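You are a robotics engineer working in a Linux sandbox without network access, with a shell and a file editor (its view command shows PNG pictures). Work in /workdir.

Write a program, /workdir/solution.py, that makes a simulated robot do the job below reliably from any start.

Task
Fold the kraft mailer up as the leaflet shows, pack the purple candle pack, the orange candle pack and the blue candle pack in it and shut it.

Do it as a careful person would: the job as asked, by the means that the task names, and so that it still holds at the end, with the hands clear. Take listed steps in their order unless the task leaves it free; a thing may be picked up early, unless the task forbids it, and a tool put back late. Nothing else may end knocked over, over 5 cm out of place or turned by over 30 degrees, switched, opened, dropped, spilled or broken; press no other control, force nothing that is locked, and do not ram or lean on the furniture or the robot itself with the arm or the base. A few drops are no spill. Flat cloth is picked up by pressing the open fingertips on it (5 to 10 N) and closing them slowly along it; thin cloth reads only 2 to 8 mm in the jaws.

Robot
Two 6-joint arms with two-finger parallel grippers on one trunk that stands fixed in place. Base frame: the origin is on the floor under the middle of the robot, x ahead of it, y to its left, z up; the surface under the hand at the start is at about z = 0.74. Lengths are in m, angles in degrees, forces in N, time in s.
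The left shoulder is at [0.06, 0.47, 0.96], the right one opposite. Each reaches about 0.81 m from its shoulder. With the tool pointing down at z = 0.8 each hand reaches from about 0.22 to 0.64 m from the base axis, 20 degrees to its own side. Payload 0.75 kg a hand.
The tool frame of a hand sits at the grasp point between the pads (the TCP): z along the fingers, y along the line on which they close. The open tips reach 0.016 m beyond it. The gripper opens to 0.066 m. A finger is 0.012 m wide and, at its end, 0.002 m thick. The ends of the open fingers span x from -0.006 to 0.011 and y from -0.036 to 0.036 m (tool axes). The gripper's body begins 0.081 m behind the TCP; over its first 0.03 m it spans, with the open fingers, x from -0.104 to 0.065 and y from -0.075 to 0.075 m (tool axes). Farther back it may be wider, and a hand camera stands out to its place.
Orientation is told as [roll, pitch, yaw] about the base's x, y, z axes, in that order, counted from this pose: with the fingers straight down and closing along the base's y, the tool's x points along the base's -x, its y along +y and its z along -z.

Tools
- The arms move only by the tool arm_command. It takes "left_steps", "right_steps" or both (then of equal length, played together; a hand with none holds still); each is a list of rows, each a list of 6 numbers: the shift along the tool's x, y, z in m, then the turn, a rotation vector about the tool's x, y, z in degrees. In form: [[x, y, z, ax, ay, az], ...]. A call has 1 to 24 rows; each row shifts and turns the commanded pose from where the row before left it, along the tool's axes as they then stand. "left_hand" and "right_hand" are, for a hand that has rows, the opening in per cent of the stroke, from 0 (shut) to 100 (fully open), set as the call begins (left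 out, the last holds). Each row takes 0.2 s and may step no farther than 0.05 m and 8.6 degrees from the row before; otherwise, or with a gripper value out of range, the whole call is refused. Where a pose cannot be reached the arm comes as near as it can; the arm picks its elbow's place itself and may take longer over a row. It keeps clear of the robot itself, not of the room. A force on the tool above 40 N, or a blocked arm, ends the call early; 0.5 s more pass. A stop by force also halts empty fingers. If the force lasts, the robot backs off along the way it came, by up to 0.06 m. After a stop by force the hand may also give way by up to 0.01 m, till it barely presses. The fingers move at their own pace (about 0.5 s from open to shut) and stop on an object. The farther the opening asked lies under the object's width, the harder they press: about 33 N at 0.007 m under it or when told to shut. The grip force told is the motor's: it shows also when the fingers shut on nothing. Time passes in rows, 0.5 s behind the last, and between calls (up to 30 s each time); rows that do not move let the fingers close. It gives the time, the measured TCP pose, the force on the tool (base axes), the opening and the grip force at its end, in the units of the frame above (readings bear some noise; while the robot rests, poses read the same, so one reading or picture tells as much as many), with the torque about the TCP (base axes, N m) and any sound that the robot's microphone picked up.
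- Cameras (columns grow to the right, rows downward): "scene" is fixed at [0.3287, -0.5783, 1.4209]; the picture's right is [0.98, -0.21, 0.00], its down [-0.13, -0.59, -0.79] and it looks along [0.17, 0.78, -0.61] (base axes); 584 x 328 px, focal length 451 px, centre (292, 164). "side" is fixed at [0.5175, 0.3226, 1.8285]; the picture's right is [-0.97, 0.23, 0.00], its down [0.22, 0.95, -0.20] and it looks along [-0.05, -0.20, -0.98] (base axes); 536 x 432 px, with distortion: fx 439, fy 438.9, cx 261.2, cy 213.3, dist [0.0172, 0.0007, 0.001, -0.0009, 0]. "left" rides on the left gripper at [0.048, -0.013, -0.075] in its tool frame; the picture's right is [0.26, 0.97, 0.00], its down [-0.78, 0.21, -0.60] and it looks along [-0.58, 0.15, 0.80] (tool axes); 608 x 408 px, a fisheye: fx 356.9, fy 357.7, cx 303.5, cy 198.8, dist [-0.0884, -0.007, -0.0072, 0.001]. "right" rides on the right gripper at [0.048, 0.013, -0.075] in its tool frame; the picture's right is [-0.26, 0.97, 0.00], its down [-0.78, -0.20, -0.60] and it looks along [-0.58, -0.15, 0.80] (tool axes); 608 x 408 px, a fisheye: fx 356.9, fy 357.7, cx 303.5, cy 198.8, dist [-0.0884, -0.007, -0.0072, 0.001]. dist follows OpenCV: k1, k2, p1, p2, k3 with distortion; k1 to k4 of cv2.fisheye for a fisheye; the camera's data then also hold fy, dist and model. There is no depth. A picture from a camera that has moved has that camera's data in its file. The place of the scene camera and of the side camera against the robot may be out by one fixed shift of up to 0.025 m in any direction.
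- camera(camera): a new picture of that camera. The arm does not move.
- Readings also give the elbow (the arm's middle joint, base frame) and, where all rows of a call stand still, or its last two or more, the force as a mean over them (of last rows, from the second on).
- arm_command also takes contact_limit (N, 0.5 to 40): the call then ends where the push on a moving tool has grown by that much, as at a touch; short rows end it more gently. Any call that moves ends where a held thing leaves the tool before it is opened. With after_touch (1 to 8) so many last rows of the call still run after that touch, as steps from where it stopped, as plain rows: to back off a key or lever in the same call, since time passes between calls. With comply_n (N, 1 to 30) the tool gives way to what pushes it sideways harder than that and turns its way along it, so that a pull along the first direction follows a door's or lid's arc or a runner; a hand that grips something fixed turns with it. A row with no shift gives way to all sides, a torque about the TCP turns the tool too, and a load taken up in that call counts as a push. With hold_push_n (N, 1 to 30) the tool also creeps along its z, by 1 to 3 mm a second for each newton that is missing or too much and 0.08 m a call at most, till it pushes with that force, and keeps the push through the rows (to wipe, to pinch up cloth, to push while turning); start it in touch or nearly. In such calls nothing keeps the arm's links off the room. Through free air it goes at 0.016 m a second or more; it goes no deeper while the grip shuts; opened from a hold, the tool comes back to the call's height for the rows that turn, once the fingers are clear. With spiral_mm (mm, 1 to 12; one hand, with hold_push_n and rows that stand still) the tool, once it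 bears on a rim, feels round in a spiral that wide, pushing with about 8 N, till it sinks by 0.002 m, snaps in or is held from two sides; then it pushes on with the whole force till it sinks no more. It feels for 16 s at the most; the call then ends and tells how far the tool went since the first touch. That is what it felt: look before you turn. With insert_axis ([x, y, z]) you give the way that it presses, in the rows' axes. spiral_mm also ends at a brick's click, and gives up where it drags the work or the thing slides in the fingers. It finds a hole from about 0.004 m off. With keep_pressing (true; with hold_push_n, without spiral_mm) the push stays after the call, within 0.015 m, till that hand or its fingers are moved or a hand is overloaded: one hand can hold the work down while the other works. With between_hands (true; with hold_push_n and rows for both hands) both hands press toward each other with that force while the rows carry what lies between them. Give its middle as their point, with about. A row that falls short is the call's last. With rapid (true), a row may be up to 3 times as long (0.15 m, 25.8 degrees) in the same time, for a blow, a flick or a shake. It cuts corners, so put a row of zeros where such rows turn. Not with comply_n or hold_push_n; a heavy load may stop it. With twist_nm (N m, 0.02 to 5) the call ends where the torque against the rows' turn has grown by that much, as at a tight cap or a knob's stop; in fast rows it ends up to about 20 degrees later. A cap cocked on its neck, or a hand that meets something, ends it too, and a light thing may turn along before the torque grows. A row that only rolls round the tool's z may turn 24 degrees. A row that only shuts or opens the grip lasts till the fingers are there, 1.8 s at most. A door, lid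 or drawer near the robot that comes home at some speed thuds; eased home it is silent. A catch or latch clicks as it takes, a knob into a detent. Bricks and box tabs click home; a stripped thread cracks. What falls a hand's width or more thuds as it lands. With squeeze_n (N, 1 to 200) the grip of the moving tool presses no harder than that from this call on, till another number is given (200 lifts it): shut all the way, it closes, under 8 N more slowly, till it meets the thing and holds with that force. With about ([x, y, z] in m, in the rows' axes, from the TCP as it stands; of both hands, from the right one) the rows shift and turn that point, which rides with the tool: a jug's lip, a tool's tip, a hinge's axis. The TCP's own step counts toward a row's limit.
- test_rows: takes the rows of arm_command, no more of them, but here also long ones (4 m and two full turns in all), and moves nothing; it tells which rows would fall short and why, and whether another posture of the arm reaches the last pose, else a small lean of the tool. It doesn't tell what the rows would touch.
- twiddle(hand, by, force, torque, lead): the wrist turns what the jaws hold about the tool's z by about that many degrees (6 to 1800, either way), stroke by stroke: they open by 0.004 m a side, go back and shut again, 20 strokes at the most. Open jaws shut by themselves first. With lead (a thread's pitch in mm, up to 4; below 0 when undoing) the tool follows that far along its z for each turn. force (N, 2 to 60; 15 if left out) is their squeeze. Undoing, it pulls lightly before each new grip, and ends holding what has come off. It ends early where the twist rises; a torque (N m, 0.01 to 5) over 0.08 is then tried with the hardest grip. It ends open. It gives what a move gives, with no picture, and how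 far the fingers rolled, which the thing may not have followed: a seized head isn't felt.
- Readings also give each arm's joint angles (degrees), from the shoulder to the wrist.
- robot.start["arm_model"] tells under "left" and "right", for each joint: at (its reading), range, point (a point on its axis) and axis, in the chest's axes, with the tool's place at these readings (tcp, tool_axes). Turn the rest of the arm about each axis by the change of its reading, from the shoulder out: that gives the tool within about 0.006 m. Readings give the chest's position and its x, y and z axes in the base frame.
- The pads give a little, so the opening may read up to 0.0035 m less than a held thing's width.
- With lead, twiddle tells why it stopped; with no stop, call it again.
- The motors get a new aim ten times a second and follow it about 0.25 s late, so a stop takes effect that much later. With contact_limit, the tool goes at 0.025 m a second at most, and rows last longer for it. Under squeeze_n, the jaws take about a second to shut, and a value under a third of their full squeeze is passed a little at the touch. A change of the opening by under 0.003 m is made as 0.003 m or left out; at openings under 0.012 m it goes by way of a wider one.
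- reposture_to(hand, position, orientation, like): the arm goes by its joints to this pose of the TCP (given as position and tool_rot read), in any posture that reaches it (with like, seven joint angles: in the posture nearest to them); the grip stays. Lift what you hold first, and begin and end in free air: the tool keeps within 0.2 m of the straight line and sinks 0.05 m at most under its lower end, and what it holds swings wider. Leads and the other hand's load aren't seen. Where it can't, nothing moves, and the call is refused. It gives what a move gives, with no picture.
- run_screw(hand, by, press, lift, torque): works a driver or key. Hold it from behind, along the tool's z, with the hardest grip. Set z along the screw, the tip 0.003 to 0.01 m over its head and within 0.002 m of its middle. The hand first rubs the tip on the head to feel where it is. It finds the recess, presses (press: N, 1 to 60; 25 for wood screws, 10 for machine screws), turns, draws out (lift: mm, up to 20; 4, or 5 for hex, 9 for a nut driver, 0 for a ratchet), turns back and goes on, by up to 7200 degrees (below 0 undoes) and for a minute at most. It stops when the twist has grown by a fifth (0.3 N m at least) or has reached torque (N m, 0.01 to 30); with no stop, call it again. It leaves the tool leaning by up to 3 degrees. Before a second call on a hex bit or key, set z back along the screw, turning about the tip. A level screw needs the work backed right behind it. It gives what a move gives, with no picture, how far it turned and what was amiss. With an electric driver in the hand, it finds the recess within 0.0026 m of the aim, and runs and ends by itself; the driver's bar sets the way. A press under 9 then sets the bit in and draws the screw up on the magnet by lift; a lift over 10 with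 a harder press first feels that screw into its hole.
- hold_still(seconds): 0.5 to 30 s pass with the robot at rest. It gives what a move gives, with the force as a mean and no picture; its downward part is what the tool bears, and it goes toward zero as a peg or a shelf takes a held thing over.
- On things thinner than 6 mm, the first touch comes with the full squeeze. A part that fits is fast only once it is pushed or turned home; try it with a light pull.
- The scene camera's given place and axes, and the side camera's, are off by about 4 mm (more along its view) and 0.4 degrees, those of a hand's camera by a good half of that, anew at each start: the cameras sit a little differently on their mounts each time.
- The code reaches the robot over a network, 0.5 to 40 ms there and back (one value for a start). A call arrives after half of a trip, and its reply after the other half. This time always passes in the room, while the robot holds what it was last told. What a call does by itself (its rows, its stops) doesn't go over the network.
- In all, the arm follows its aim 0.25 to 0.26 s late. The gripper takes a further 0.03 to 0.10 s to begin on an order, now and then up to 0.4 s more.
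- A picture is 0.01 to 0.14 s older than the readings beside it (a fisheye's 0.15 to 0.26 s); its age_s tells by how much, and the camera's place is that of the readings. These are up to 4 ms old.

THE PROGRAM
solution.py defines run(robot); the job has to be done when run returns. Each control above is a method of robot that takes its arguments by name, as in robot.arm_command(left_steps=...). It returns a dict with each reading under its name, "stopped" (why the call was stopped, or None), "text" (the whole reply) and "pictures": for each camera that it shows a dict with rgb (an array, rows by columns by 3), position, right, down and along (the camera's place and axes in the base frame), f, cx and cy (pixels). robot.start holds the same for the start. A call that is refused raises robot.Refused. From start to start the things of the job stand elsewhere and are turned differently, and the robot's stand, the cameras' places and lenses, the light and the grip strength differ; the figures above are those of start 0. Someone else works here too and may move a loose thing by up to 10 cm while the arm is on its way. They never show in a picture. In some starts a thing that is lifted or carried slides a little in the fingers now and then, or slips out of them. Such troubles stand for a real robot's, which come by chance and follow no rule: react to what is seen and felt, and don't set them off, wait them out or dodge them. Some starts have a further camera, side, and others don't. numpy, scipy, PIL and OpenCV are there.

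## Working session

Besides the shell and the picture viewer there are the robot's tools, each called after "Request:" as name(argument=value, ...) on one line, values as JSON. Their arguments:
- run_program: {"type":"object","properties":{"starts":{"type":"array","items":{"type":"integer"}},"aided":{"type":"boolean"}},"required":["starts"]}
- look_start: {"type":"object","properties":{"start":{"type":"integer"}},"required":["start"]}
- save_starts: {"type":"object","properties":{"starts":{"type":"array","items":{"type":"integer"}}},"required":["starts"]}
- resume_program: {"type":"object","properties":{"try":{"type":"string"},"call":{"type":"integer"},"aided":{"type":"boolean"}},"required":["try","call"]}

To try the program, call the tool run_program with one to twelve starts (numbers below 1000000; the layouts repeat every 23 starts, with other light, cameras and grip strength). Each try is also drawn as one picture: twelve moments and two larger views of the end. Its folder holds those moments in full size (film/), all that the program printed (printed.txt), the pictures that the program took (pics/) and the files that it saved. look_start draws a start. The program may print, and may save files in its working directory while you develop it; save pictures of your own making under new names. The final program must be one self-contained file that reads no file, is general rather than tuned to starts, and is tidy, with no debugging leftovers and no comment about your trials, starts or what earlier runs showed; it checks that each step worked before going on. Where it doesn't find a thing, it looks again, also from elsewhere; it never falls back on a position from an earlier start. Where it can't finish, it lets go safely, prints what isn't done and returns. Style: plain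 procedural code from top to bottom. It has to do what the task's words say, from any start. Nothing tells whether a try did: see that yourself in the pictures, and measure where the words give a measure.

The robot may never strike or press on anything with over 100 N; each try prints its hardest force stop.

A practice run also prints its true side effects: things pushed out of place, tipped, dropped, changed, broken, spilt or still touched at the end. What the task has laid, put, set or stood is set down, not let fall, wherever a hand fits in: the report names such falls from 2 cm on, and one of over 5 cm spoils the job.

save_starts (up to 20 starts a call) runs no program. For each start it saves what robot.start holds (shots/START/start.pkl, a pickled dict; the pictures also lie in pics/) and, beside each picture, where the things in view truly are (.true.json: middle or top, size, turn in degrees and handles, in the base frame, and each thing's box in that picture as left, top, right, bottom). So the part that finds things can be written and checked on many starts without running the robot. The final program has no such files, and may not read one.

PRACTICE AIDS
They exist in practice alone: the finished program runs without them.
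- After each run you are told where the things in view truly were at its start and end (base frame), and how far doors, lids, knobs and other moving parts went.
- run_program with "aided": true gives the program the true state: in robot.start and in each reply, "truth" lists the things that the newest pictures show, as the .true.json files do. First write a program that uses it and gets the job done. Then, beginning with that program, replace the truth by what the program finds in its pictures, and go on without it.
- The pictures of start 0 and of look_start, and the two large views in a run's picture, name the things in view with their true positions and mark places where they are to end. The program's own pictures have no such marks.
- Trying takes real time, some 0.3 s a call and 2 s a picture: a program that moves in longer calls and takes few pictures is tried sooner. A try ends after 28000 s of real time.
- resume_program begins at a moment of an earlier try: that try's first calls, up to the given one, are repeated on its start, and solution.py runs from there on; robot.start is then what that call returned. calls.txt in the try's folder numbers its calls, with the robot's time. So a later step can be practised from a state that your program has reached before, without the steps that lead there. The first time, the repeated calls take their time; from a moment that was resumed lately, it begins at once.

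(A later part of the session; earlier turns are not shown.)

```bash
cd /workdir; cat src/d_fold.py
```

```text
# ---------------------------------------------------------------- working on the card
# The left hand works while the right one pins the mailer down.  A piece of work is a list of stages in the
# mailer's frame.  Once the mailer is turned round, that frame is mirrored, so the side worked on is always "left".

FLAT = dict.fromkeys(PANELS, 0.0)
EAR, WING = "left front ear", "left wing"
FRONT_PLACE, WING_PLACE, BACK_PLACE = on_table(412, 238, -107), on_table(350, 235, -104), on_table(400, 240, -94)
ROLL = ("left outer", "left top", "left inner")


def in_room(pose, box=None):
    pose = (job.box if box is None else box) @ pose
    return pose @ np.diag([1, np.sign(np.linalg.det(pose)), 1, 1])


def stage(pose, gap=0, push=(0, 0, 0), folds=None, touch=()):
    """A hand's pose, its opening and push (N), the folds at that time, and the panels that its tips may touch."""
    return SimpleNamespace(pose=pose, gap=gap, push=np.array(push, float), folds={**job.folds, **(folds or {})}, touch=touch)


def clearance(at):
    """How far the hand stays from the table and the card at a stage."""
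    room = min(hand_clearance(at.pose, at.gap, mailer_points(at.folds, at.touch)), hand_corners(at.pose, at.gap, 40)[:, 2].min() + 4)
    for name in at.touch:
        room = min(room, hand_clearance(at.pose, at.gap, apply(panel_frame(name, at.folds), SAMPLES[name]), 30) + 6)
    return room


def choose(hand, options, plan, least=-5):
    """Takes the option whose stages leave the hand and the arm most room, and goes to its first stage."""
    best, chosen = least, None
    for option in options:
        stages = plan(*option)
        room = 8
        for at in stages:
            room = room if room <= best else min(room, clearance(at))
        if room > best:
            play_room, q, _ = best_posture(hand, [in_room(at.pose) for at in stages], (False,))
            note_option(option, room, play_room)
            if q is not None and min(room, play_room) > best:
                best, chosen = min(room, play_room), (stages, q)
    if chosen is None:
        raise Trouble(f"the {hand} hand finds no room to work")
    travel(hand, chosen[1], chosen[0][0].gap)
    return chosen[0]


def play(hand, stages, pace=15.0, squeeze=FULL_SQUEEZE):
    for gap, group in groupby(stages, lambda at: at.gap):
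        group = list(group)
        move(hand, [in_room(at.pose) for at in group], pace, gap, squeeze, [job.box[:3, :3] @ at.push for at in group])


def fingertip(place, tilt, toward, roll, normal=None):
    """Shut fingers that lean by tilt toward an azimuth.  At roll 0 they close in the plane in which they lean,
    at 270 the camera is underneath.  With a normal, they touch a face at place."""
    pose = aim(place, leaning(tilt, toward), spin(Z, toward) @ (-cos(tilt), 0, sin(tilt))) @ turn(Z, roll)
    if normal is not None:
        pose[:3, 3] += normal * (np.abs(normal @ pose[:3, :2]) @ (5, 2))
    return pose


def backed(pose, distance):
    return pose @ shift(z=-distance)


def withdraw(hand, distance=50, up=0):
    raised = shift(z=up) @ goal_of(hand)
    move(hand, [raised, backed(raised, distance)])


def rest_of(bend):
    """Where a fold springs back to after it was held at an angle."""
    return 0.63 * (bend - 10)


def unpin():
    if job.pinned:
        job.pinned = False
        if arms["right"].clamping:
            press("right", 0)
            grip("right", 30)
        withdraw("right", 60, 12)


def pin(x, y, force=27):
    """Presses the mailer on the table with the right fingertips."""
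    unpin()
    lying = [name for name in PANELS if panel_frame(name, job.folds)[2, 2] > 0.98]

    def plan(tilt, toward):
        way = job.box[:3, :3].T @ (cos(toward), sin(toward), 0)
        spot = fingertip((x, y, CARD), tilt, np.degrees(np.arctan2(way[1], way[0])), 270, Z)
        return [stage(pose, touch=lying) for pose in (backed(shift(z=12) @ spot, 40), shift(z=12) @ spot, shift(z=-1) @ spot)]

    stages = choose("right", product((44, 36, 51, 58), (-113, -100, -126, -87)), plan)
    job.pinned, arms["right"].clamping = True, False
    play("right", stages[1:], 12)
    press("right", force)
    say("pin", "right")


def clamp_front(places=(20, 30), force=28):
    """Holds the mailer down by its front wall with the right hand, from over the finished side."""
    def plan(x, tilt):
        spot = fingertip((x, -WALL_HINGE - 1.5, 44 + max(0, x - 40) / 4), tilt, 0, 270)
        return [stage(pose, 30) for pose in (backed(shift(z=40) @ spot, 20), shift(z=40) @ spot, spot)]

    stages = choose("right", product(places, (50, 44, 56, 38)), plan)
    job.pinned = arms["right"].clamping = True
    play("right", stages[1:], 12)
    if grip("right", 0) < 0.8:
        raise Trouble("the fingers missed the front wall")
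    reposture("right", joints("right"))
    press("right", force)
    say("clamp", "right")


def brace(force):
    """Lets the right hand lean against a push that the left one is about to give."""
    arm = arms["right"]
    drive("right", [arm.goal] * 3, pushes=np.linspace(arm.push, arm.push * Z - force * job.box[:3, 0], 4)[1:])


def drag_blank(by, askew):
    """Slides the flat blank under the fingertips.  It follows about half of the way, and turns if pulled off its middle."""
    middle, aside = apply(job.box, (0, 58, CARD - 1)), np.cross(Z, unit(by))
    for lever, ahead, share in ((140, -0.25, 1), (110, -0.25, 1), (110, 0, 0.8), (80, -0.3, 0.7), (40, 0.2, 0.5), (0, -0.25, 0.5)):
        start = aim(middle + lever * np.clip(askew / 12, -1, 1) * aside + ahead * by, -Z, aside)
        end = frame(share * by) @ start
        if best_posture("left", [shift(z=30) @ start, start, end])[0] > 0 and np.linalg.norm(end[:2, 3] - SHOULDER["left"][:2]) < 570:
            break
    roll = reach("left", [shift(z=30) @ start, start, end], 30)
    move("left", [start @ roll], 10)
    press("left", 12)
    move("left", [end @ roll], 35, pushes=[arms["left"].push])
    withdraw("left", 50, 12)


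def raise_edge(hinge_x, edge_x, y, push=11, top=62):
    """Lifts a flap off the table: one open fingertip pushes on its edge and carries it round its fold."""
    hinge, gap = np.array([hinge_x, y, 0.0]), 28

    def ray(angle):
        return np.array([-cos(angle), 0, sin(angle)])

    def at(radius, angle, z=0, force=(0, 0, 0), turned=None):
        tilt = 14 - 0.7 * (angle if turned is None else turned)
        along, up = np.array([sin(tilt), 0, -cos(tilt)]), np.array([cos(tilt), 0, sin(tilt)])
        return stage(aim(hinge + radius * ray(angle) + z * Z + up * gap / 2, along, up) @ roll, gap, force)

    def fingertip_at():
        return min((apply(invert(job.box) @ pose_of("left"), side * gap / 2 * Y) - hinge for side in (1, -1)), key=lambda tip: tip[0])

    radius, roll = hinge_x - edge_x, np.eye(4)
    outline = [at(radius + 8, 0, 35), at(radius + 8, 0), at(radius, top / 2), at(radius, top), at(radius + 20, 20, 40)]
    roll = reach("left", [in_room(step.pose) for step in outline], gap)
    play("left", [at(radius + 8, 0, 8)], 12)
    settle("left")
    play("left", [at(radius + 8, 0, -1)], 5)
    press("left", 6)
    brace(4)
    down = arms["left"].push[2]
    play("left", [at(radius + r, 0, -1, ((push - 1.2 * down) * share, 0, down))
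                  for r, share in zip(np.linspace(6, -4, 6), (0.4, 0.6, 0.8, 1, 1, 1))]
         + [at(radius - 4, 0, -1, (push - 1.2 * down * share, 0, down * share)) for share in (0.75, 0.5, 0.25, 0)])
    say("in", "left")
    radius = -fingertip_at()[0] - 1
    play("left", [at(radius, angle, 0, -push * ray(angle)) for angle in [0, 1, 2, 4, 7, 10, *np.linspace(14, top, 9)]])
    say("arc", "left")
    lag = np.clip(top - np.degrees(np.arctan2(fingertip_at()[2], -fingertip_at()[0])), 0, 16)
    play("left", [at(radius, top + part * lag, 0, -push * ray(top), top) for part in (0.5, 1)])
    say("arc", "left")
    wait(2)
    play("left", [at(radius + r, top * part, 0, -push * share * ray(top * part))
                  for r, part, share in ((0, 0.85, 1), (0, 0.7, 0.8), (0, 0.55, 0.6), (2, 0.5, 0.3), (8, 0.45, 0), (14, 0.45, 0))]
         + [at(radius + 20, 20, 40)])
    brace(0)


# where the fingers pinch a raised flap, in the flap's own frame
PINCHES = {WING: aim((-132, 172, 0), (sin(78), -cos(78), 0), Z), EAR: aim((-131, -87, 0), (sin(68), cos(68), 0), Z)}


def pinch_pose(flap, wall, angle, box=None):
    return in_room(panel_frame(flap, {"back" if flap == WING else "front": wall, flap: angle}) @ PINCHES[flap], box)


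def way_to_pinch(flap, angle):
    """The poses by which the fingers slide onto a flap that stands at an angle, and lift it further."""
    entry = pinch_pose(flap, 0, angle + 3)
    entry = turn(job.box[:3, 1], 39 - angle, entry[:3, 3]) @ entry
    return [backed(entry, 32), entry, pinch_pose(flap, 0, 52)]


def take_flap(flap, later):
    """Pinches a raised flap.  Returns the hand's half turn, which suits the later poses too."""
    way = way_to_pinch(flap, job.folds[flap])
    roll = reach("left", way + later, 24)
    move("left", [way[1] @ roll], 12)
    if grip("left", 0) < 0.8:
        grip("left", 24)
        withdraw("left")
        raise Trouble(f"the fingers missed the {flap}")
    move("left", [way[2] @ roll], 20)
    return roll


def front_swing():
    steps = ((0, 52), (25, 52), (52, 45), (75, 30), (95, 15), (52, 27))
    return [pinch_pose(EAR, wall, ear, FRONT_PLACE) for wall, ear in steps] + [pinch_pose(EAR, *steps[-1], WING_PLACE)]


def swing_front_wall():
    """Takes the blank to its place by the raised ear, swings the front wall up, and takes the blank on."""
    swing = front_swing()
    roll = take_flap(EAR, swing)
    move("left", [swing[0] @ roll], 20)
    job.box = FRONT_PLACE
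    pin(140, 0)
    move("left", [pose @ roll for pose in swing[1:5]], 15)
    wait(5)
    snap("side", "swung", False)
    move("left", [pose @ roll for pose in (swing[3], swing[5])], 15)
    job.folds.update({"front": 52, EAR: 27})
    unpin()
    move("left", [swing[6] @ roll], 20)
    job.box = WING_PLACE
    grip("left", 24)
    withdraw("left", 45)


def swing_back_wall(place):
    """Takes the blank to a place by its raised wing and swings the back wall over, with the lid in line."""
    swing = [pinch_pose(WING, wall, wing, place)
             for wall, wing in ((0, 50), (15, 50), (30, 45), (50, 35), (70, 20), (95, 8), (112, 0), (128, 0), (142, 0))]
    roll = take_flap(WING, swing)
    move("left", [swing[0] @ roll], 20)
    job.box = place
    pin(168, 0)
    move("left", [pose @ roll for pose in swing[1:]], 20)
    wait(6)
    snap("side", "swung", False)
    move("left", [pinch_pose(WING, wall, 0, place) @ roll for wall in (128, 112, 95, 80)], 20)
    grip("left", 30)
    withdraw("left")
    job.folds.update({"back": 77, WING: 10})


def wall_face(end, angle, x, height):
    """A place on the outer face of the front or back wall, and the face's normal."""
    pose = panel_frame(end, {end: angle})
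    return apply(pose, (x, ENDS[end] * (WALL_HINGE + height), -CARD / 2)), -pose[:3, 2]


def crease_wall(end, x, options, force=19, bend=146):
    """Pushes a wall far over and holds it down, so that it springs back to upright."""
    e, now = ENDS[end], job.folds[end]

    def plan(first_tilt, last_tilt, toward, roll):
        def at(angle, strain, away=0):
            place, normal = wall_face(end, angle, x, 55)
            push = -0.11 * strain * normal - e * Y * np.interp(angle, (50, 80), (4, 0)) * (not away) - Z * strain / 25
            if angle < 65 and end == "front":
                place, normal = wall_face(end, angle, x, 65)[0] + (0, 5, -9), -Y
            pose = fingertip(place + e * away * Y, np.interp(angle, (now, bend), (first_tilt, last_tilt)), toward, roll, normal)
            return stage(pose, 0, push, {end: now if away else angle}, () if away else (end,))

        near = at(now, 0, 14)
        down = [at(angle, angle - max(now, rest_of(angle))) for angle in np.linspace(now, bend, 16)]
        up = [at(angle, max(0, angle - 88)) for angle in np.linspace(bend, 84, 9)]
        return [stage(backed(near.pose, 40)), near] + down + up + [stage(at(84, 0, 14).pose, folds={end: 84})]

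    stages = choose("left", options, plan)
    play("left", stages[1:18], 10)
    press("left", force)
    say("creased", "left")
    wait(9)
    snap("side", "held", False)
    play("left", stages[17:], 10)
    withdraw("left", 60)
    job.folds.update({end: 88, f"left {end} ear": -12, f"right {end} ear": -10})


def ear_face(end, angle, radius, height):
    """A place on the outer face of an ear, and the face's normal."""
    pose = panel_frame(f"left {end} ear", {**job.folds, f"left {end} ear": angle})
    return apply(pose, (-EAR_HINGE - radius, ENDS[end] * (WALL_HINGE + height), -CARD / 2)), -pose[:3, 2]


def sweep_back_ear(bend=172):
    """Sweeps the ear into the mailer from behind and holds it there, so that it springs back to square."""
    name = "left back ear"
    now = job.folds[name]

    def plan(tilt, toward):
        def at(angle, strain=0):
            place, normal = ear_face("back", angle, 35, 17)
            pose = fingertip(place, tilt, np.interp(angle, (40, bend), (185, toward)), 270, normal)
            return stage(pose, 0, -0.05 * strain * normal, {name: max(angle, now)}, (name,))

        near = shift(y=14) @ at(now - 10).pose
        inward = [at(angle, max(0, angle - max(now, rest_of(angle)))) for angle in np.linspace(now - 10, bend, 15)]
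        outward = [at(angle, max(0, angle - rest_of(bend))) for angle in np.linspace(bend, rest_of(bend) - 14, 7)]
        return [stage(backed(near, 45)), stage(backed(near, 20)), stage(near)] + inward + outward

    stages = choose("left", product((50, 46, 54), (212, 204, 196)), plan, -12)
    play("left", stages[1:18])
    say("ear", "left")
    wait(7)
    snap("left", "held", False)
    play("left", stages[18:])
    withdraw("left")
    job.folds.update({name: 90, "back": job.folds["back"] - 10})


def pinch_front_ear():
    """Sweeps the ear in with one finger and pinches it against its wall, which the other finger keeps upright."""
    now = job.folds[EAR]

    def plan(tilt, toward, side):
        def at(place, gap, finger, angle):
            pose = aim(place, leaning(tilt, toward), side * Y) @ shift(y=-side * finger * gap / 2)
            return stage(pose, gap, folds={EAR: max(angle, now)}, touch=(EAR, "front"))

        def sweeping(angle):
            place, normal = ear_face("front", angle, 30, 30)
            return at(place + normal * np.interp(angle, (0, 90, 150), (8, 8, 3)), 54, 1, angle)

        def holding(wall, gap, angle):
            return at(wall_face("front", wall, -70, np.interp(gap, (7, 44), (38, 48)))[0], gap, -1, angle)

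        near = shift(y=-8) @ sweeping(now - 10).pose
        return ([stage(backed(near, 45), 54), stage(near, 54)] + [sweeping(angle) for angle in np.linspace(now - 10, 122, 10)]
                + [at(holding(88, 7, 178).pose[:3, 3], gap, 0, angle) for gap, angle in ((54, 132), (7, 178))]
                + [holding(wall, 44, 95) for wall in (80, 95, 84)])

    stages = choose("left", product((12, 6, 20), (225, 270, 180), (1, -1)), plan)
    play("left", stages[1:14])
    wait(3)
    say("ear", "left")
    snap("left", "held", False)
    play("left", stages[14:], 5)
    withdraw("left")
    job.folds.update({EAR: 95, "front": 88})


def right_wall(end, to=96):
    """Pushes a wall that has sagged outward back to upright."""
    now = job.folds[end]

    def plan(x, tilt, toward, roll):
        def at(angle, push=0):
            place, normal = wall_face(end, angle, x, 48)
            return stage(fingertip(place, tilt, toward, roll, normal), 0, -push * normal, {end: max(angle, now)}, (end,))

        return [stage(backed(at(now - 14).pose, 45)), at(now - 14), at(to, 1), at(now - 10)]

    options = {"back": product((-80,), (52, 58), (146, 136, 156), (270, 90)),
               "front": product((-30,), (24, 14, 34), (-125, -110, -140), (270,))}
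    stages = choose("left", options[end], plan)
    play("left", stages[1:2])
    play("left", stages[2:3], 5)
    say("nudge", "left")
    snap("side", "nudged", False)
    play("left", stages[3:], 8)
    withdraw("left")
    job.folds[end] = 88


def side_pose(tip, tilt, gap, finger, lean):
    """The hand over the side, tilted outward and leaning away from the lid, with its inner (1) or outer (-1) tip at a place."""
    along, up = np.array([sin(tilt), 0, -cos(tilt)]), np.array([cos(tilt), 0, sin(tilt)])
    pose = aim(np.array(tip) - finger * up * gap / 2, along, -up)
    return turn(X, lean + tilt / 11, pose[:3, 3]) @ pose


def roll_side(radius=28, inward=-12, rise=5):
    """Gets under the side while the right hand tips the mailer up.  Stands the side up, rolls it over the ears by
    a push close to its top, straddles it and squeezes it shut."""
    def plan(y, lean, roll):
        def at(x, z, tilt, gap, finger, folds, push=(0, 0, 0), dy=0):
            pose = side_pose((x, y + dy, z), tilt, gap, finger, lean) @ turn(Z, roll)
            return stage(pose, gap, push, dict(zip(ROLL, folds)), ROLL)

        under = [at(x, z, 48, 0, 1, (17, 0, 0)) for x, z in ((-258, 40), (-256, 9), (-224, 9))]
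        up = [at(x, z, tilt, gap, 1, (outer, 0, 0)) for x, z, tilt, gap, outer in (
            (-219, 16, 48, 0, 19), (-207, 42, 48, 0, 31), (-186, 70, 48, 0, 45), (-160, 89, 50, 0, 60),
            (-133, 70 + radius, 54, 30, 75), (-107, 66.5 + radius, 54, 56, 90))]
        over = [at(-OUTER_HINGE + radius * sin(angle), 66.5 + radius * cos(angle), 54, 56, 1, (90, angle, 0), (force * cos(angle), 0, -force * sin(angle)))
                for angle, force in ((10, 3), (25, 6), (45, 6), (70, 6), (95, 6))]
        astride = [at(-OUTER_HINGE - CARD / 2 + min(0, 0.77 * tilt + 4), z, tilt, gap, -1, (90, top, inner), (0, 0, -force), dy)
                   for tilt, gap, dy, z, top, inner, force in (
            (42, 48, 0, 24, 92, 20, 8), (30, 42, 0, 24, 92, 40, 6), (18, 38, 2, 22, 92, 50, 2), (6, 36, 4, 21, 92, 55, 0),
            (inward / 2, 36, 6, 21, 92, 60, 0), (inward, 36, 8, 21, 92, 60, 0), (inward, 0, 8, 21 + rise, 92, 60, 0))]
        astride[-1].pose = shift(x=4.5 - 0.2 * inward) @ astride[-1].pose
        return under + up + over + astride + [at(-100, z, 0, 0, 0, (90, 80, 100), (0, 0, -force), 8) for z, force in ((21, 6), (16, 14))]

    stages = choose("left", [(-22, 18, 0), (-22, 14, 0), (-14, 6, 180), (-14, 12, 180)], plan, -14)
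    play("left", stages[1:2], 10)
    press("right", 0)
    held = goal_of("right")
    move("right", [job.box @ turn(Y, 4, OUTER_HINGE * X) @ turn(X, -14, WALL_HINGE * Y) @ invert(job.box) @ held], 8)
    play("left", stages[2:4], 8)
    move("right", [held], 8)
    press("right", 28)
    play("left", stages[4:9], 12)
    brace(4)
    for a, b in ((9, 14), (14, 16)):
        play("left", stages[a:b], 5)
        say("over", "left", 1 if abs(wrap(yaw_of(stages[0].pose))) < 90 else -1)
        snap("side", "over", False)
    brace(0)
    for a, b in ((16, 20),):
        play("left", stages[a:b], 12)
        snap("side", "straddled", False)
    play("left", stages[20:21], 4)
    wait(1)
    say("shut", "left")
    snap("left", "shut", False)
    grip("left", 0, 9)
    reposture("left", joints("left"))
    play("left", stages[21:], 5, 9)
    say("dragged", "left")
    snap("left", "dragged", False)
    grip("left", 30)
    withdraw("left", 80)
    job.folds.update(dict.fromkeys((*ROLL, "left front ear", "left back ear"), 90))


def press_side(force=18):
    """Presses the top of the side down with the flank of the fingers, so that its tabs click into their slots."""
    def plan(y, tilt, toward):
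        def at(z):
            return stage(fingertip((-95.5, y, z), tilt, toward, 270) @ shift(x=-10.6, z=20), touch=ROLL)

        return [stage(backed(at(90).pose, 30)), at(90), at(76), at(69)]

    stages = choose("left", product((-16, -8), (44, 50), (200, 190, 180)), plan)
    play("left", stages[1:3], 10)
    play("left", stages[3:], 3)
    press("left", force)
    say("pressed", "left")
    play("left", stages[2::-1], 10)
    job.folds.update(dict.fromkeys(ENDS, 88))


def carry_mailer(places):
    """Slides the mailer through some places by its finished side."""
    for lean, roll in ((6, 180), (12, 180), (16, 0)):
        grasp = side_pose((-100, -16, 40), 0, 0, 0, lean) @ turn(Z, roll)
        poses = [in_room(backed(grasp, 60))] + [in_room(grasp, box) for box in [job.box] + places]
        if best_posture("left", poses, (False,))[0] > 0:
            break
    reach("left", poses, 34, (False,))
    move("left", poses[1:2], 15)
    if grip("left", 0) < 1.5:
        raise Trouble("the fingers missed the side")
    move("left", poses[2:], 22)
    job.box = places[-1]
    grip("left", 34)
    withdraw("left", 60)


def turn_round(*places):
    """Turns the mailer by half a turn through some places, and mirrors its frame."""
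    mirror = np.diag([np.sign(np.linalg.det(job.box)), 1, 1, 1])
    carry_mailer([on_table(*place) @ mirror for place in places])
    job.box = job.box @ np.diag([-1, 1, 1, 1])
    job.folds = {name: job.folds[name.replace("left", "right") if "left" in name else name.replace("right", "left")] for name in PANELS}
    park("left")


TURN_AWAY = ((390, 290, -85), (400, 295, -60), (415, 295, -30), (425, 280, 0), (420, 245, 30), (405, 200, 58), (385, 165, 85))
TURN_BACK = ((400, 190, 110), (410, 210, 145), (420, 215, 180), (420, 210, 215), (410, 195, 240), (400, 180, 265))
```

```bash
cd /workdir; cat src/e_lid.py src/f_pack.py; cat dev/dbg.py; cat dev/mk.sh dev/o.sh dev/d.sh dev/mont.py; cat dev/e29.py; echo ------; cat dev/e17.py
```

```text
# ---------------------------------------------------------------- the lid

def twist_flap(flap, bend, options):
    """Slides the fingers over a flap of the lid from its free edge and turns it about its fold."""
    now = job.folds[flap]
    hinge, outward = PANELS[flap][1:3]

    def plan(along_fold, slant, side):
        place = hinge + 11 * outward + along_fold * (Y if flap == WING else X)
        grasp = aim(place, spin(Z, -slant if flap == WING else slant) @ -outward, side * Z)

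        def at(angle, gap, back=0):
            pose = backed(panel_frame(flap, {**job.folds, flap: angle}) @ grasp, back)
            return stage(pose, gap, folds={flap: angle}, touch=() if back > 50 else (flap, "lid"))

        left_at = rest_of(bend) + 4
        return ([at(now, 36, 75), at(now, 36)] + [at(angle, 8) for angle in np.linspace(now, bend + 8, 6)]
                + [at(angle, 8) for angle in np.linspace(bend, left_at, 3)] + [at(left_at, 36, 75)])

    stages = choose("left", options, plan)
    play("left", stages[1:2], 12)
    play("left", stages[2:8], 12)
    wait(4)
    say("twisted", "left")
    play("left", stages[8:], 15)
    job.folds[flap] = rest_of(bend)


def pinch_wing(bend=166):
    """Sweeps the wing round with one finger and pinches it against the lid, so that it springs back to just over square."""
    now = job.folds[WING]

    def plan(slant, side):
        def at(x, height, gap, angle):
            along = (cos(slant), -sin(slant), 0)
            pose = aim((x - WING_HINGE, 180, height - gap / 2), along, side * Z)
            return stage(panel_frame("lid", job.folds) @ pose, gap, folds={WING: max(angle, now)}, touch=(WING, "lid"))

        def sweeping(angle, radius=42):
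            return at(-radius * cos(angle) - 2 * sin(angle), radius * sin(angle), 58, angle)

        near = sweeping(now - 20)
        pinched = CARD + 30 * np.tan(np.radians(180 - bend))
        return ([stage(backed(near.pose, 45), 58), near] + [sweeping(angle) for angle in np.linspace(now - 10, 90, 5)]
                + [at(30, 41, 58, 126), at(30, 41, 44, 126), at(30, pinched - CARD / 2, pinched, bend), at(30, 41, 50, 126), at(-45, 45, 50, 95)])

    stages = choose("left", product((15, 25, 35), (1, -1)), plan)
    play("left", stages[1:8], 12)
    play("left", stages[8:9], 12)
    play("left", stages[9:10], 4)
    wait(4)
    say("pinched", "left")
    play("left", stages[10:11], 4)
    play("left", stages[11:], 12)
    job.folds[WING] = 96


def shut_lid(tucked=116):
    """Folds the tuck flap in with one finger and the lid down with the other till the flap is inside, and presses the lid home."""
    lid, now = job.folds["lid"], job.folds["tuck"]

    def plan(x, lean, side):
        def at(lid, tuck, on_tuck, on_lid=58, gap=None, finger=0, tilt=None, push=0):
            folds = {**job.folds, "lid": lid, "tuck": tuck}
            behind = apply(panel_frame("lid", folds), (x, TUCK_HINGE - on_lid, -CARD / 2))
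            ahead = apply(panel_frame("tuck", folds), (x, TUCK_HINGE + on_tuck, -CARD / 2))
            across = unit(ahead - behind) if tilt is None else np.array([0, -cos(tilt), sin(tilt)])
            gap = np.linalg.norm(ahead - behind) if gap is None else gap
            middle = ((behind + ahead) / 2, ahead - across * gap / 2, behind + across * gap / 2)[finger]
            pose = aim(middle, spin(across, lean) @ np.cross(across, -X), side * across)
            return stage(pose, gap, (0, 0, -push), {"lid": lid, "tuck": max(tuck, now)}, ("lid", "tuck"))

        sweep = [at(max(lid, angle), tuck, 44, gap=OPEN, finger=1, tilt=tilt, push=push) for angle, tuck, tilt, push in (
            (0, now - 15, 42, 0), (6, now + 10, 42, 2), (14, 80, 40, 4), (20, 100, 36, 5), (24, tucked, 30, 5))]
        carry = [at(angle, tucked, on_tuck, push=6) for angle, on_tuck in zip(np.linspace(26, 66, 6), (44, 42, 40, 38, 36, 34))]
        home = [at(angle, tucked, 0, on_lid, OPEN, -1, tilt, 5) for angle, on_lid, tilt in ((70, 56, -18), (80, 50, -20), (90, 46, -20))]
        return [stage(backed(sweep[0].pose, 45), OPEN)] + sweep + carry + home

    stages = choose("left", product((-30, -10), (35, 45, 25), (1, -1)), plan)
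    play("left", stages[1:4], 8)
    snap("scene", "swept", False)
    play("left", stages[4:6], 8)
    snap("scene", "swept", False)
    play("left", stages[6:9], 8)
    say("pinched", "left")
    snap("scene", "carried", False)
    play("left", stages[9:11], 8)
    snap("scene", "carried", False)
    play("left", stages[11:12], 8)
    say("in", "left")
    snap("scene", "in", False)
    play("left", stages[12:], 6)
    press("left", 8)
    say("home", "left")
    snap("scene", "home", False)
    withdraw("left", 60, 15)
    job.folds.update({"lid": 90, "tuck": 90})


# ---------------------------------------------------------------- packing
# A pack's frame has the origin in its middle, y across its thickness, and z up as it stands in the rack.

PACK = np.array([80.0, 17, 75])
PACK_POINTS = np.array(list(product(np.linspace(-0.5, 0.5, 6), (-0.5, 0.5), np.linspace(-0.5, 0.5, 6)))) * PACK
PACK_SQUEEZE = 14


def pack_grasp(lean):
    return aim((-8, 0, 15), (sin(lean), 0, -cos(lean)), -Y)


def leaning_pack(layer, tilt):
    """A pack that stands on its edge on the packs below it, tilted toward where it is to lie."""
    upright = frame((0, 0, PACK[2] / 2), spin(Z, 90))
    return shift(5 * layer - 46, 3, CARD + PACK[1] * layer) @ turn(Y, tilt) @ shift(x=-PACK[1] / 2) @ upright


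def way_to_lay(layer, tilt, lean):
    """The stages by which a pack is stood in the mailer, let down on one finger, and left."""
    down = leaning_pack(layer, tilt) @ pack_grasp(lean)
    over = shift(z=76 - 17 * layer) @ leaning_pack(layer, tilt + 8) @ pack_grasp(lean)
    away = shift(14, 0, -4) @ down
    return [stage(over, PACK[1]), stage(shift(z=12) @ down, PACK[1]), stage(down, PACK[1], (0, 0, -3)),
            stage(down, 60), stage(away, 60), stage(shift(0, 0, 25) @ away, 60), stage(shift(z=-20) @ over, 60)]


def take_pack(pack, lean):
    """Lifts a pack out of the rack."""
    ways = [[shift(z=60) @ grasp, grasp, shift(z=70) @ grasp] for grasp in (pack @ pack_grasp(lean), pack @ HALF_TURN @ pack_grasp(lean))]
    way = max(ways, key=lambda poses: best_posture("right", poses, (False,))[0])
    reach("right", way, 44, (False,))
    move("right", way[1:2], 12)
    settle("right")
    gap = grip("right", 0, PACK_SQUEEZE)
    say("gripped", "right")
    reposture("right", joints("right"))
    move("right", way[2:], 12)
    say("lifted", "right")
    arms["right"].load = apply(invert(pack_grasp(lean)), PACK_POINTS)


def lay_pack(layer, lean):
    stages = choose("right", product((layer,), (36, 32, 28), (lean,)), way_to_lay)
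    snap("right", "over", False)
    move("right", [in_room(stages[1].pose)], 12)
    move("right", [in_room(stages[2].pose)], 4, pushes=[stages[2].push])
    say("stood", "right")
    snap("right", "stood", False)
    arms["right"].load = None
    for gap in (26, 36, 48, 60):
        grip("right", gap)
    snap("right", "opened", False)
    play("right", stages[4:5], 4)
    play("right", stages[5:], 12)
# development aids, appended to the sources
import pickle,time,sys,traceback
np.set_printoptions(precision=1,suppress=True,linewidth=200)
OFF={3:{'left':[-0.5,-0.1,0.1,0.2,-1.4,0.3],'right':[0.6,0.3,-0.2,-2.2,0.9,-1.1]},22:{'left':[-1.3,.8,-.5,4.5,.6,.7],'right':[1.4,.1,-.3,-2.2,-1.7,.3]},12:{'left':[-.2,-.2,.2,-1.3,-2.3,-2],'right':[-1.1,-.1,-.1,3.2,-.1,2.1]}}
D=SimpleNamespace(n=0,log=[],out=None,t0=time.time())
def P(*a):
    if D.out is None: D.out=open('out.txt','w')
    print('#%d t%.0f'%(D.n,job.reading['clock']),*a,file=D.out,flush=True)
class Counted:
    def __init__(s,r): s.r=r;s.start=r.start;s.Refused=r.Refused
    def __getattr__(s,k):
        def f(**kw):
            r=getattr(s.r,k)(**kw);D.n+=1
            if k!='camera':
                e=[l for l in r['text'].split('\n') if l and not l.startswith(('left','right','chest','clock','truth','stops so'))]
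                if e or r['stopped']: P('  !!',k,r['stopped'],e)
            return r
        return f
def short(k): return {'left':'L','right':'R'}.get(k.split()[0],'')+''.join(w[:2] for w in k.split() if w not in SIDES)
def tname(n):
    n=n[13:].replace('outer wall','outer').replace('inner wall','inner').replace('wall top','top').replace(' wall','').replace('lid wing','wing').replace('tuck flap','tuck')
    return n
def snap(cam,tag='',use=True):
    r=job.robot.camera(camera=cam);tr=r.get('truth') or []
    D.log.append(dict(tag=tag,cam=cam,pic=r['pictures'][cam],truth=tr,q={h:joints(h) for h in HANDS},gap={h:gap_of(h) for h in HANDS},off={h:arms[h].offset.copy() for h in HANDS},box=job.box,folds=dict(job.folds)))
    m=[t for t in tr if t['name']=='kraft mailer'];f={tname(t['name']):t['now'] for t in tr if 'now' in t and t['name'].startswith('kraft')}
    if m:
        Ri=spin(Z,-m[0]['yaw']);ax={tname(t['name']):Ri@t['axis'] for t in tr if 'axis' in t and t['name'].startswith('kraft')};lid=None
        for n,a in ax.items():
            s=SIDES.get(n.split()[0],0)
            if 'back ear' in n: f.setdefault('back',np.degrees(np.arctan2(-s*a[2],-s*a[1])))
            if 'front ear' in n: f.setdefault('front',np.degrees(np.arctan2(s*a[2],-s*a[1])))
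            if 'wing' in n: lid=np.degrees(np.arctan2(-s*a[2],-s*a[1]))
        if lid is not None and 'back' in f: f.setdefault('lid',wrap(lid-f['back']))
    P('[%d]'%(len(D.log)-1),tag,cam,m and '(%.0f %.0f %.0f%s)'%(1000*m[0]['centre'][0],1000*m[0]['centre'][1],m[0]['yaw'],' TILT%d'%m[0]['tilt'] if m[0]['tilt']>1 else ''),' '.join('%s=%.0f'%(short(k),f[k]) for k in PANELS if abs(f.get(k,0))>2.5))
    if use:
        mir=job.box is not None and np.linalg.det(job.box)<0
        if m: job.box=on_table(1000*m[0]['centre'][0],1000*m[0]['centre'][1],m[0]['yaw'])@np.diag([-1 if mir else 1,1,1,1])
        job.folds.update({(k.replace('left','@').replace('right','left').replace('@','right') if mir else k):v for k,v in f.items()})
    return r
def say(tag,h,finger=0):
    Mi=invert(job.box);g=gap_of(h);a=apply(Mi@pose_of(h),(0,finger*g/2,0));d=apply(Mi@goal_of(h),(0,finger*g/2,0));i=lambda v:' '.join('%.0f'%x for x in v)
    P(tag,h[0],i(a),'| err',i(a-d),'| F',i(Mi[:3,:3]@job.reading[h+'_contact_force']),'| gap %.1f'%g,'q [',i(joints(h)))
def mark(name):
    st=dict(n=D.n,job={k:v for k,v in vars(job).items() if k not in('robot','reading')},arms={h:vars(arms[h]) for h in HANDS},reading={k:v for k,v in job.reading.items() if k not in('pictures','truth')})
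    pickle.dump(st,open('mark_%s.pkl'%name,'wb'));P('MARK',name)
def resume(robot,path):
    st=pickle.load(open('/workdir/runs/'+path,'rb'));job.robot=Counted(robot);job.reading=st['reading'];vars(job).update(st['job']);D.n=st['n']
    for h in HANDS: vars(arms[h]).update(st['arms'][h])
def fresh(robot,s):
    begin(Counted(robot))
    for h in HANDS: arms[h].offset=np.array(OFF[s][h],float);restart(h)
    tr=robot.start['truth'];m=[t for t in tr if t['name']=='kraft mailer'][0];job.box=on_table(1000*m['centre'][0],1000*m['centre'][1],m['yaw'])
    r=[t for t in tr if t['name']=='order rack']
    if r: job.obstacles=[apply(on_table(1000*r[0]['centre'][0],1000*r[0]['centre'][1],r[0]['yaw']),[(x,y,z) for x in range(-60,61,15) for y in range(-100,101,20) for z in(10,35,60,85)])]
def guarded(f):
    try: f()
    except Exception as e: P('FAILED',repr(e),' < '.join('%s:%d'%(t.name,t.lineno) for t in traceback.extract_tb(e.__traceback__)[::-1]))
    finally: pickle.dump(dict(log=D.log),open('log.pkl','wb'));P('real %.0f'%(time.time()-D.t0))

def parkboth():
    for h,y in(('left',400),('right',-300)): reposture(h,postures(h,aim((340,y,960),-Z,Y))[0])
OFF_XY={0: [0.428, 0.267], 1: [0.422, 0.154], 2: [0.355, 0.121], 3: [0.362, 0.038], 4: [0.423, 0.273], 5: [0.409, 0.261], 6: [0.365, 0.181], 7: [0.334, 0.185], 8: [0.355, 0.211], 9: [0.378, 0.242], 10: [0.437, 0.205], 11: [0.357, 0.204], 12: [0.398, 0.108], 13: [0.425, 0.197], 14: [0.46, 0.298], 15: [0.384, 0.218], 16: [0.347, 0.079], 17: [0.441, 0.218], 18: [0.335, 0.27], 19: [0.431, 0.234], 20: [0.415, 0.248], 21: [0.338, 0.256], 22: [0.385, 0.007]}

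def note_option(o,a,b): P('  option',o,'card %.0f arm %.0f'%(a,b))
def start_of(robot):
    m=[t for t in robot.start['truth'] if t['name']=='kraft mailer'][0]['centre']
    s=min(OFF_XY,key=lambda k:np.hypot(OFF_XY[k][0]-m[0],OFF_XY[k][1]-m[1]))
    OFF.setdefault(s,{h:[0]*6 for h in HANDS});fresh(robot,s);P('start',s)
def rejoin(robot,s):
    r=robot.hold_still(seconds=.5);job.robot,job.reading=Counted(robot),r
    job.box, job.folds, job.obstacles, job.pinned = None, dict.fromkeys(PANELS, 0.0), [], False
    for h,arm in arms.items():
        arm.offset,arm.push,arm.load=np.array(OFF[s][h],float),np.zeros(3),None;restart(h);reposture(h,arm.goal)
    snap('side')
def angle_of(cam,name):
    tr=job.robot.camera(camera=cam).get('truth') or []
    return {tname(t['name']):t['now'] for t in tr if 'now' in t and t['name'].startswith('kraft')}.get(name,np.nan)
def why(stages):
    out=[]
    for i,at in enumerate(stages):
        w={n:hand_clearance(at.pose,at.gap,apply(panel_frame(n,at.folds),SAMPLES[n]),30*(n in at.touch))+6*(n in at.touch) for n in PANELS}
        n=min(w,key=w.get);out.append((w[n],i,n))
    return '%.0f stage %d %s'%min(out)
def survey(hand,options,plan,least=0):
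    for o in options:
        st=plan(*o);print(o,why(st),'arm %.0f'%best_posture(hand,[in_room(a.pose) for a in st],(False,))[0])
    raise Trouble('surveyed')
def variant(options):
    try: k=int(open('/workdir/dev/variant.txt').read())
    except Exception: k=0
    open('/workdir/dev/variant.txt','w').write(str(k+1));P('variant',options[k%len(options)]);return options[k%len(options)]
def arm_why(hand,poses):
    theirs=cKDTree(arm_points(other(hand),arms[other(hand)].goal,gap_of(other(hand))));out=[]
    if not postures(hand,poses[0]): return 'far0'
    for q in postures(hand,poses[0]):
        rows=[]
        for i,p in enumerate(poses):
            path=trace(hand,q,[p],40)
            if path is None: rows.append((-999,'far',i));break
            for q in path:
                pts=arm_points(hand,q,0);j=np.minimum(q-JOINT_RANGE[:,0],JOINT_RANGE[:,1]-q)
                rows+=[(j.min(),'q%d=%.0f'%(j.argmin()+1,q[j.argmin()]),i),(2*(abs(q[4])-5),'straight',i),(np.maximum(pts[:,0]-195,pts[:,2]-835).min(),'slab',i),(min(theirs.query(pts)[0].min()-20,hand_clearance(forward(hand,q),0,theirs.data)-5),'other',i),(hand_corners(forward(hand,q),0,60)[:,2].min()-TABLE,'table',i)]
        out.append('%.0f %s@%d'%min(rows))
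    return ' / '.join(out)
def survey(hand,options,plan,least=0):
    for o in options:
        st=plan(*o);print(o,why(st),'| arm',arm_why(hand,[in_room(a.pose) for a in st]))
    raise Trouble('surveyed')
def true_packs(cam='side'):
    tr=job.robot.camera(camera=cam).get('truth') or []
    ps=[t for t in tr if t['name']=='candle pack']
    for t in ps: P('   pack',apply(invert(job.box),1000*np.array(t['centre'])),'yaw %.0f tilt %.0f'%(wrap(t['yaw']-yaw_of(job.box)),t['tilt']))
    return ps
class Scored(Exception): pass
def score_of(f,*a):
    global choose
    keep=choose
    def fake(hand,options,plan,least=-5):
        best=(-99,None,None,None)
        for o in options:
            st=plan(*o);room=min(8,min(clearance(s) for s in st))
            if room>best[0]:
                r,q,_=best_posture(hand,[in_room(s.pose) for s in st],(False,))
                if q is not None and min(room,r)>best[0]: best=(min(room,r),o,trace(hand,q,[in_room(s.pose) for s in st],40)[-1],hand)
        raise Scored(best)
    choose=fake;pinned=job.pinned;job.pinned=False
    try: f(*a)
    except Scored as e: return e.args[0]
    finally: choose=keep;job.pinned=pinned
#!/bin/bash
# mk.sh experiment.py : sources + aids + experiment -> solution.py
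cd /workdir; cat src/[a-y]_*.py dev/dbg.py $1 > solution.py; python3 -c "import solution"
#!/bin/bash
for f in /workdir/runs/$(printf %03d $((10#$1)))_start${2:-*}/out.txt; do grep -v option $f | sed -E "s/ q \[.*//; s/ +/ /g; s/ \| gap 0.0//" | cut -c1-150; done
#!/bin/bash
python3 /workdir/dev/dry.py ${1:-3} | grep -v '^#[0-9]* t[0-9]* \[' | cut -c1-200 | sed -E 's/\| err.*q \[/q/; s/^#[0-9]+ //; s/np.float64//g; s/ +/ /g' | awk '/option/{o=$0;next}{if(o)print o;o="";print}'
import sys;sys.path.insert(0,'/workdir/dev')
from vis import *
d=sys.argv[1];d=sorted(glob.glob('/workdir/runs/%03d_*'%int(d)))[0] if d.isdigit() else d
L=pickle.load(open(d+'/log.pkl','rb'))['log']
idx=eval(sys.argv[2]) if len(sys.argv)>2 else range(len(L))
ims=[]
for i in idx:
    im=L[i]['pic']['rgb'].copy();cv2.putText(im,'%d %s'%(i,L[i]['tag']),(5,20),0,.7,(255,0,0),2);ims.append(im)
montage(ims,'/workdir/m1.png',cols=int(sys.argv[3]) if len(sys.argv)>3 else 3,scale=float(sys.argv[4]) if len(sys.argv)>4 else .8)

def run(robot):
    resume(robot,'077_start12/mark_back.pkl');guarded(go)
def see(tag=''): snap('scene',tag);snap('side',tag)
def go():
    carry_mailer([on_table(392,132,-88)]);park('left');see();mark('third')
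    for layer,c in enumerate(((369,-212),(433,-210),(497,-209))):
        take_pack(frame((*c,787),spin(Z,-88)),16);lay_pack(layer,16);snap('right','laid');true_packs('right')
    park('right');see();mark('packed')
    clamp_front((50,60))
    twist_flap(WING,70,product((172,),(15,25,35),(1,-1)));job.folds[WING]=34;pinch_wing()
    twist_flap('tuck',92,product((-55,-10),(35,45,25),(1,-1)));unpin();park('right');see('rest');mark('tuck')
    shut_lid();park('left');see();wait(10);see();mark('shut')
------

def run(robot):
    start_of(robot);guarded(go)
def see(tag=''): snap('scene',tag);snap('side',tag)
DRY=lambda:getattr(D,'dry',0)
def go():
    parkboth()
    for _ in range(12):
        askew=yaw_of(job.box)+110;by=np.array([415,240,TABLE])-job.box[:3,3]
        if by[0]>-35 and abs(by[1])<45 and best_posture('left',way_to_pinch(EAR,22)+front_swing())[0]>2.5: break
        if abs(askew)>9: by[1]=np.sign(by[1])*max(abs(by[1]),min(90,6*abs(askew)))
        by=by*min(1.8,190/np.linalg.norm(by));drag_blank(by,askew)
        if DRY(): job.box=frame(.55*by)@job.box@turn(Z,-np.clip(askew,-12,12))
        snap('side','placed')
    for push in (11,14):
        pin(125,-78);raise_edge(-EAR_HINGE,-149,-78,push);unpin();job.folds[EAR]=24;see('ear')
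        if job.folds[EAR]>15: break
    swing_front_wall();see('front');mark('front')
    for push in (11,14):
        pin(125,184);raise_edge(-WING_HINGE,-149,184,push,62);unpin();job.folds[WING]=24;see('wing')
        if job.folds[WING]>15: break
    swing_back_wall(BACK_PLACE);see('swung');mark('swung')
    crease_wall('back',-70,product((58,52),(35,),(135,145),(0,180,90)));see('back');mark('back')
    pin(140,0,30);crease_wall('front',50,product((24,),(24,),(-110,-125,-90),(270,)));see('front');mark('walls')
    pin(85,0)
    for end in ('back','front'): fold_ear(end);see('ear');right_wall(end);see('righted')
    mark('ears')
    raise_edge(-172,-INNER_EDGE,0,11,54);snap('left','raised');mark('raised')
    roll_side();snap('left','rolled');see();mark('rolled')
```

```bash
cd /workdir; dev/o.sh 79 | tail -40; python3 dev/mont.py 79 "range(18,26)" 3 1.0
```

```text
#481 t758 pack [349.4 90.9 47. ] yaw 0 tilt 90
#488 t771 gripped r 341 93 65 | err -1 2 3 | F 3 -3 2 | gap 16.0
#490 t774 lifted r 342 91 132 | err 0 -1 0 | F -1 -1 -5 | gap 16.0
#494 t782 [10] over right (393 137 -88) fr=90 ba=89 Lwi=16 Lto=92 Lin=87 Rfrea=90 Rwi=93 Rto=93 Rin=86
#496 t784 stood r -18 -4 89 | err 1 1 1 | F 14 -7 6 | gap 16.0
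#497 t784 [11] stood right (393 137 -88) fr=90 ba=89 Lbaea=90 Lwi=16 Lou=90 Lto=92 Lin=87 Rwi=93 Rto=93
#502 t790 [12] opened right (393 137 -88) fr=90 ba=89 Lfrea=90 Lou=90 Lto=92 Lin=87 Rfrea=90 Rwi=93 Rto=93 Rin=86
#505 t794 [13] laid right (393 137 -88) fr=90 ba=89 Lfrea=90 Lwi=16 Lto=92 Lin=87 Rwi=93 Rto=93 Rin=86
#506 t794 pack [-29.9 2. 11. ] yaw 84 tilt 180
#506 t794 pack [-28.9 2. 28. ] yaw 85 tilt 180
#506 t794 pack [-22.1 -2.2 44. ] yaw 82 tilt 180
#509 t799 [14] scene (393 137 -88) fr=90 ba=89 Lfrea=90 Lbaea=90 Lwi=16 Lou=90 Lto=92 Lin=87
#510 t799 [15] side (393 137 -88) fr=90 ba=89 Lfrea=90 Lbaea=90 Lwi=16 Lou=90 Lto=92 Lin=87
#510 t799 MARK packed
#517 t811 clamp r 62 -55 51 | err 1 -1 0 | F -7 4 27 | gap 2.5
#524 t830 twisted l -95 44 121 | err -0 -1 1 | F -3 -2 4 | gap 8.2
#533 t845 !! arm_command stopped in row 4 (left hand): the held thing left the tool; the commanded pose is now the measured one ['stopped in row 4 (le
#536 t854 pinched l -64 52 130 | err -2 -1 2 | F -1 -4 1 | gap 10.7
#544 t870 !! arm_command stopped in row 14 (left hand): the held thing left the tool; the commanded pose is now the measured one ['stopped in row 14 (
#548 t886 twisted l -8 44 174 | err 2 -3 3 | F -1 -3 4 | gap 8.4
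#549 t886 !! arm_command stopped in row 3 (left hand): the held thing left the tool; the commanded pose is now the measured one ['stopped in row 3 (le
#558 t902 [16] rest scene (409 153 -89) fr=89 ba=90 tu=47 Lfrea=90 Lbaea=90 Lwi=92 Lou=90 Lto=92 Lin=87 Rwi=93
#559 t902 [17] rest side (409 153 -89) fr=89 ba=90 tu=47 Lfrea=90 Lbaea=90 Lwi=92 Lou=90 Lto=92 Lin=87 Rwi=93
#559 t902 MARK tuck
#566 t921 [18] swept scene (408 152 -89) fr=89 ba=91 li=18 tu=68 Lfrea=90 Lbaea=90 Lwi=92 Lou=90 Lto=92 Lin=87 Rwi=93
#568 t923 [19] swept scene (408 152 -89) fr=89 ba=91 li=30 tu=104 Lfrea=90 Lbaea=90 Lwi=92 Lou=90 Lto=92 Lin=87 Rwi=93
#571 t928 pinched l -33 -6 106 | err -3 -1 -0 | F 3 7 1 | gap 56.7
#572 t928 [20] carried scene (407 152 -89) fr=90 ba=91 li=43 tu=111 Lfrea=90 Lbaea=90 Lwi=92 Lou=90 Lto=92 Lin=87 Rwi=93
#574 t929 !! arm_command stopped in row 2 (left hand): the held thing left the tool; the commanded pose is now the measured one ['stopped in row 2 (le
#577 t932 [21] carried scene (402 152 -89) fr=90 ba=91 li=53 tu=121 Lfrea=90 Lbaea=90 Lwi=92 Lou=90 Lto=92 Lin=87 Rwi=93
#578 t933 in l -32 -15 84 | err -2 1 3 | F 3 6 3 | gap 54.8
#579 t933 [22] in scene (402 152 -89) fr=90 ba=91 li=60 tu=120 Lfrea=90 Lbaea=90 Lwi=92 Lou=90 Lto=92 Lin=87 Rwi=93
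#583 t938 home l -33 -21 77 | err -3 16 20 | F -15 -4 25 | gap 64.0
#584 t938 [23] home scene (401 152 -89) fr=91 ba=91 li=63 tu=110 Lfrea=90 Lbaea=90 Lwi=92 Lou=90 Lto=92 Lin=87 Rwi=92
#588 t944 [24] scene (389 157 -86) fr=89 ba=91 li=35 tu=68 Lfrea=90 Lbaea=90 Lwi=92 Lou=90 Lto=92 Lin=87
#589 t944 [25] side (389 157 -86) fr=89 ba=91 li=35 tu=68 Lfrea=90 Lbaea=90 Lwi=92 Lou=90 Lto=92 Lin=87
#591 t954 [26] scene (389 157 -86) fr=89 ba=91 li=35 tu=68 Lfrea=90 Lbaea=90 Lwi=92 Lou=90 Lto=92 Lin=87
#592 t954 [27] side (389 157 -86) fr=89 ba=91 li=35 tu=68 Lfrea=90 Lbaea=90 Lwi=92 Lou=90 Lto=92 Lin=87
#592 t954 MARK shut
#592 t954 real 352
```

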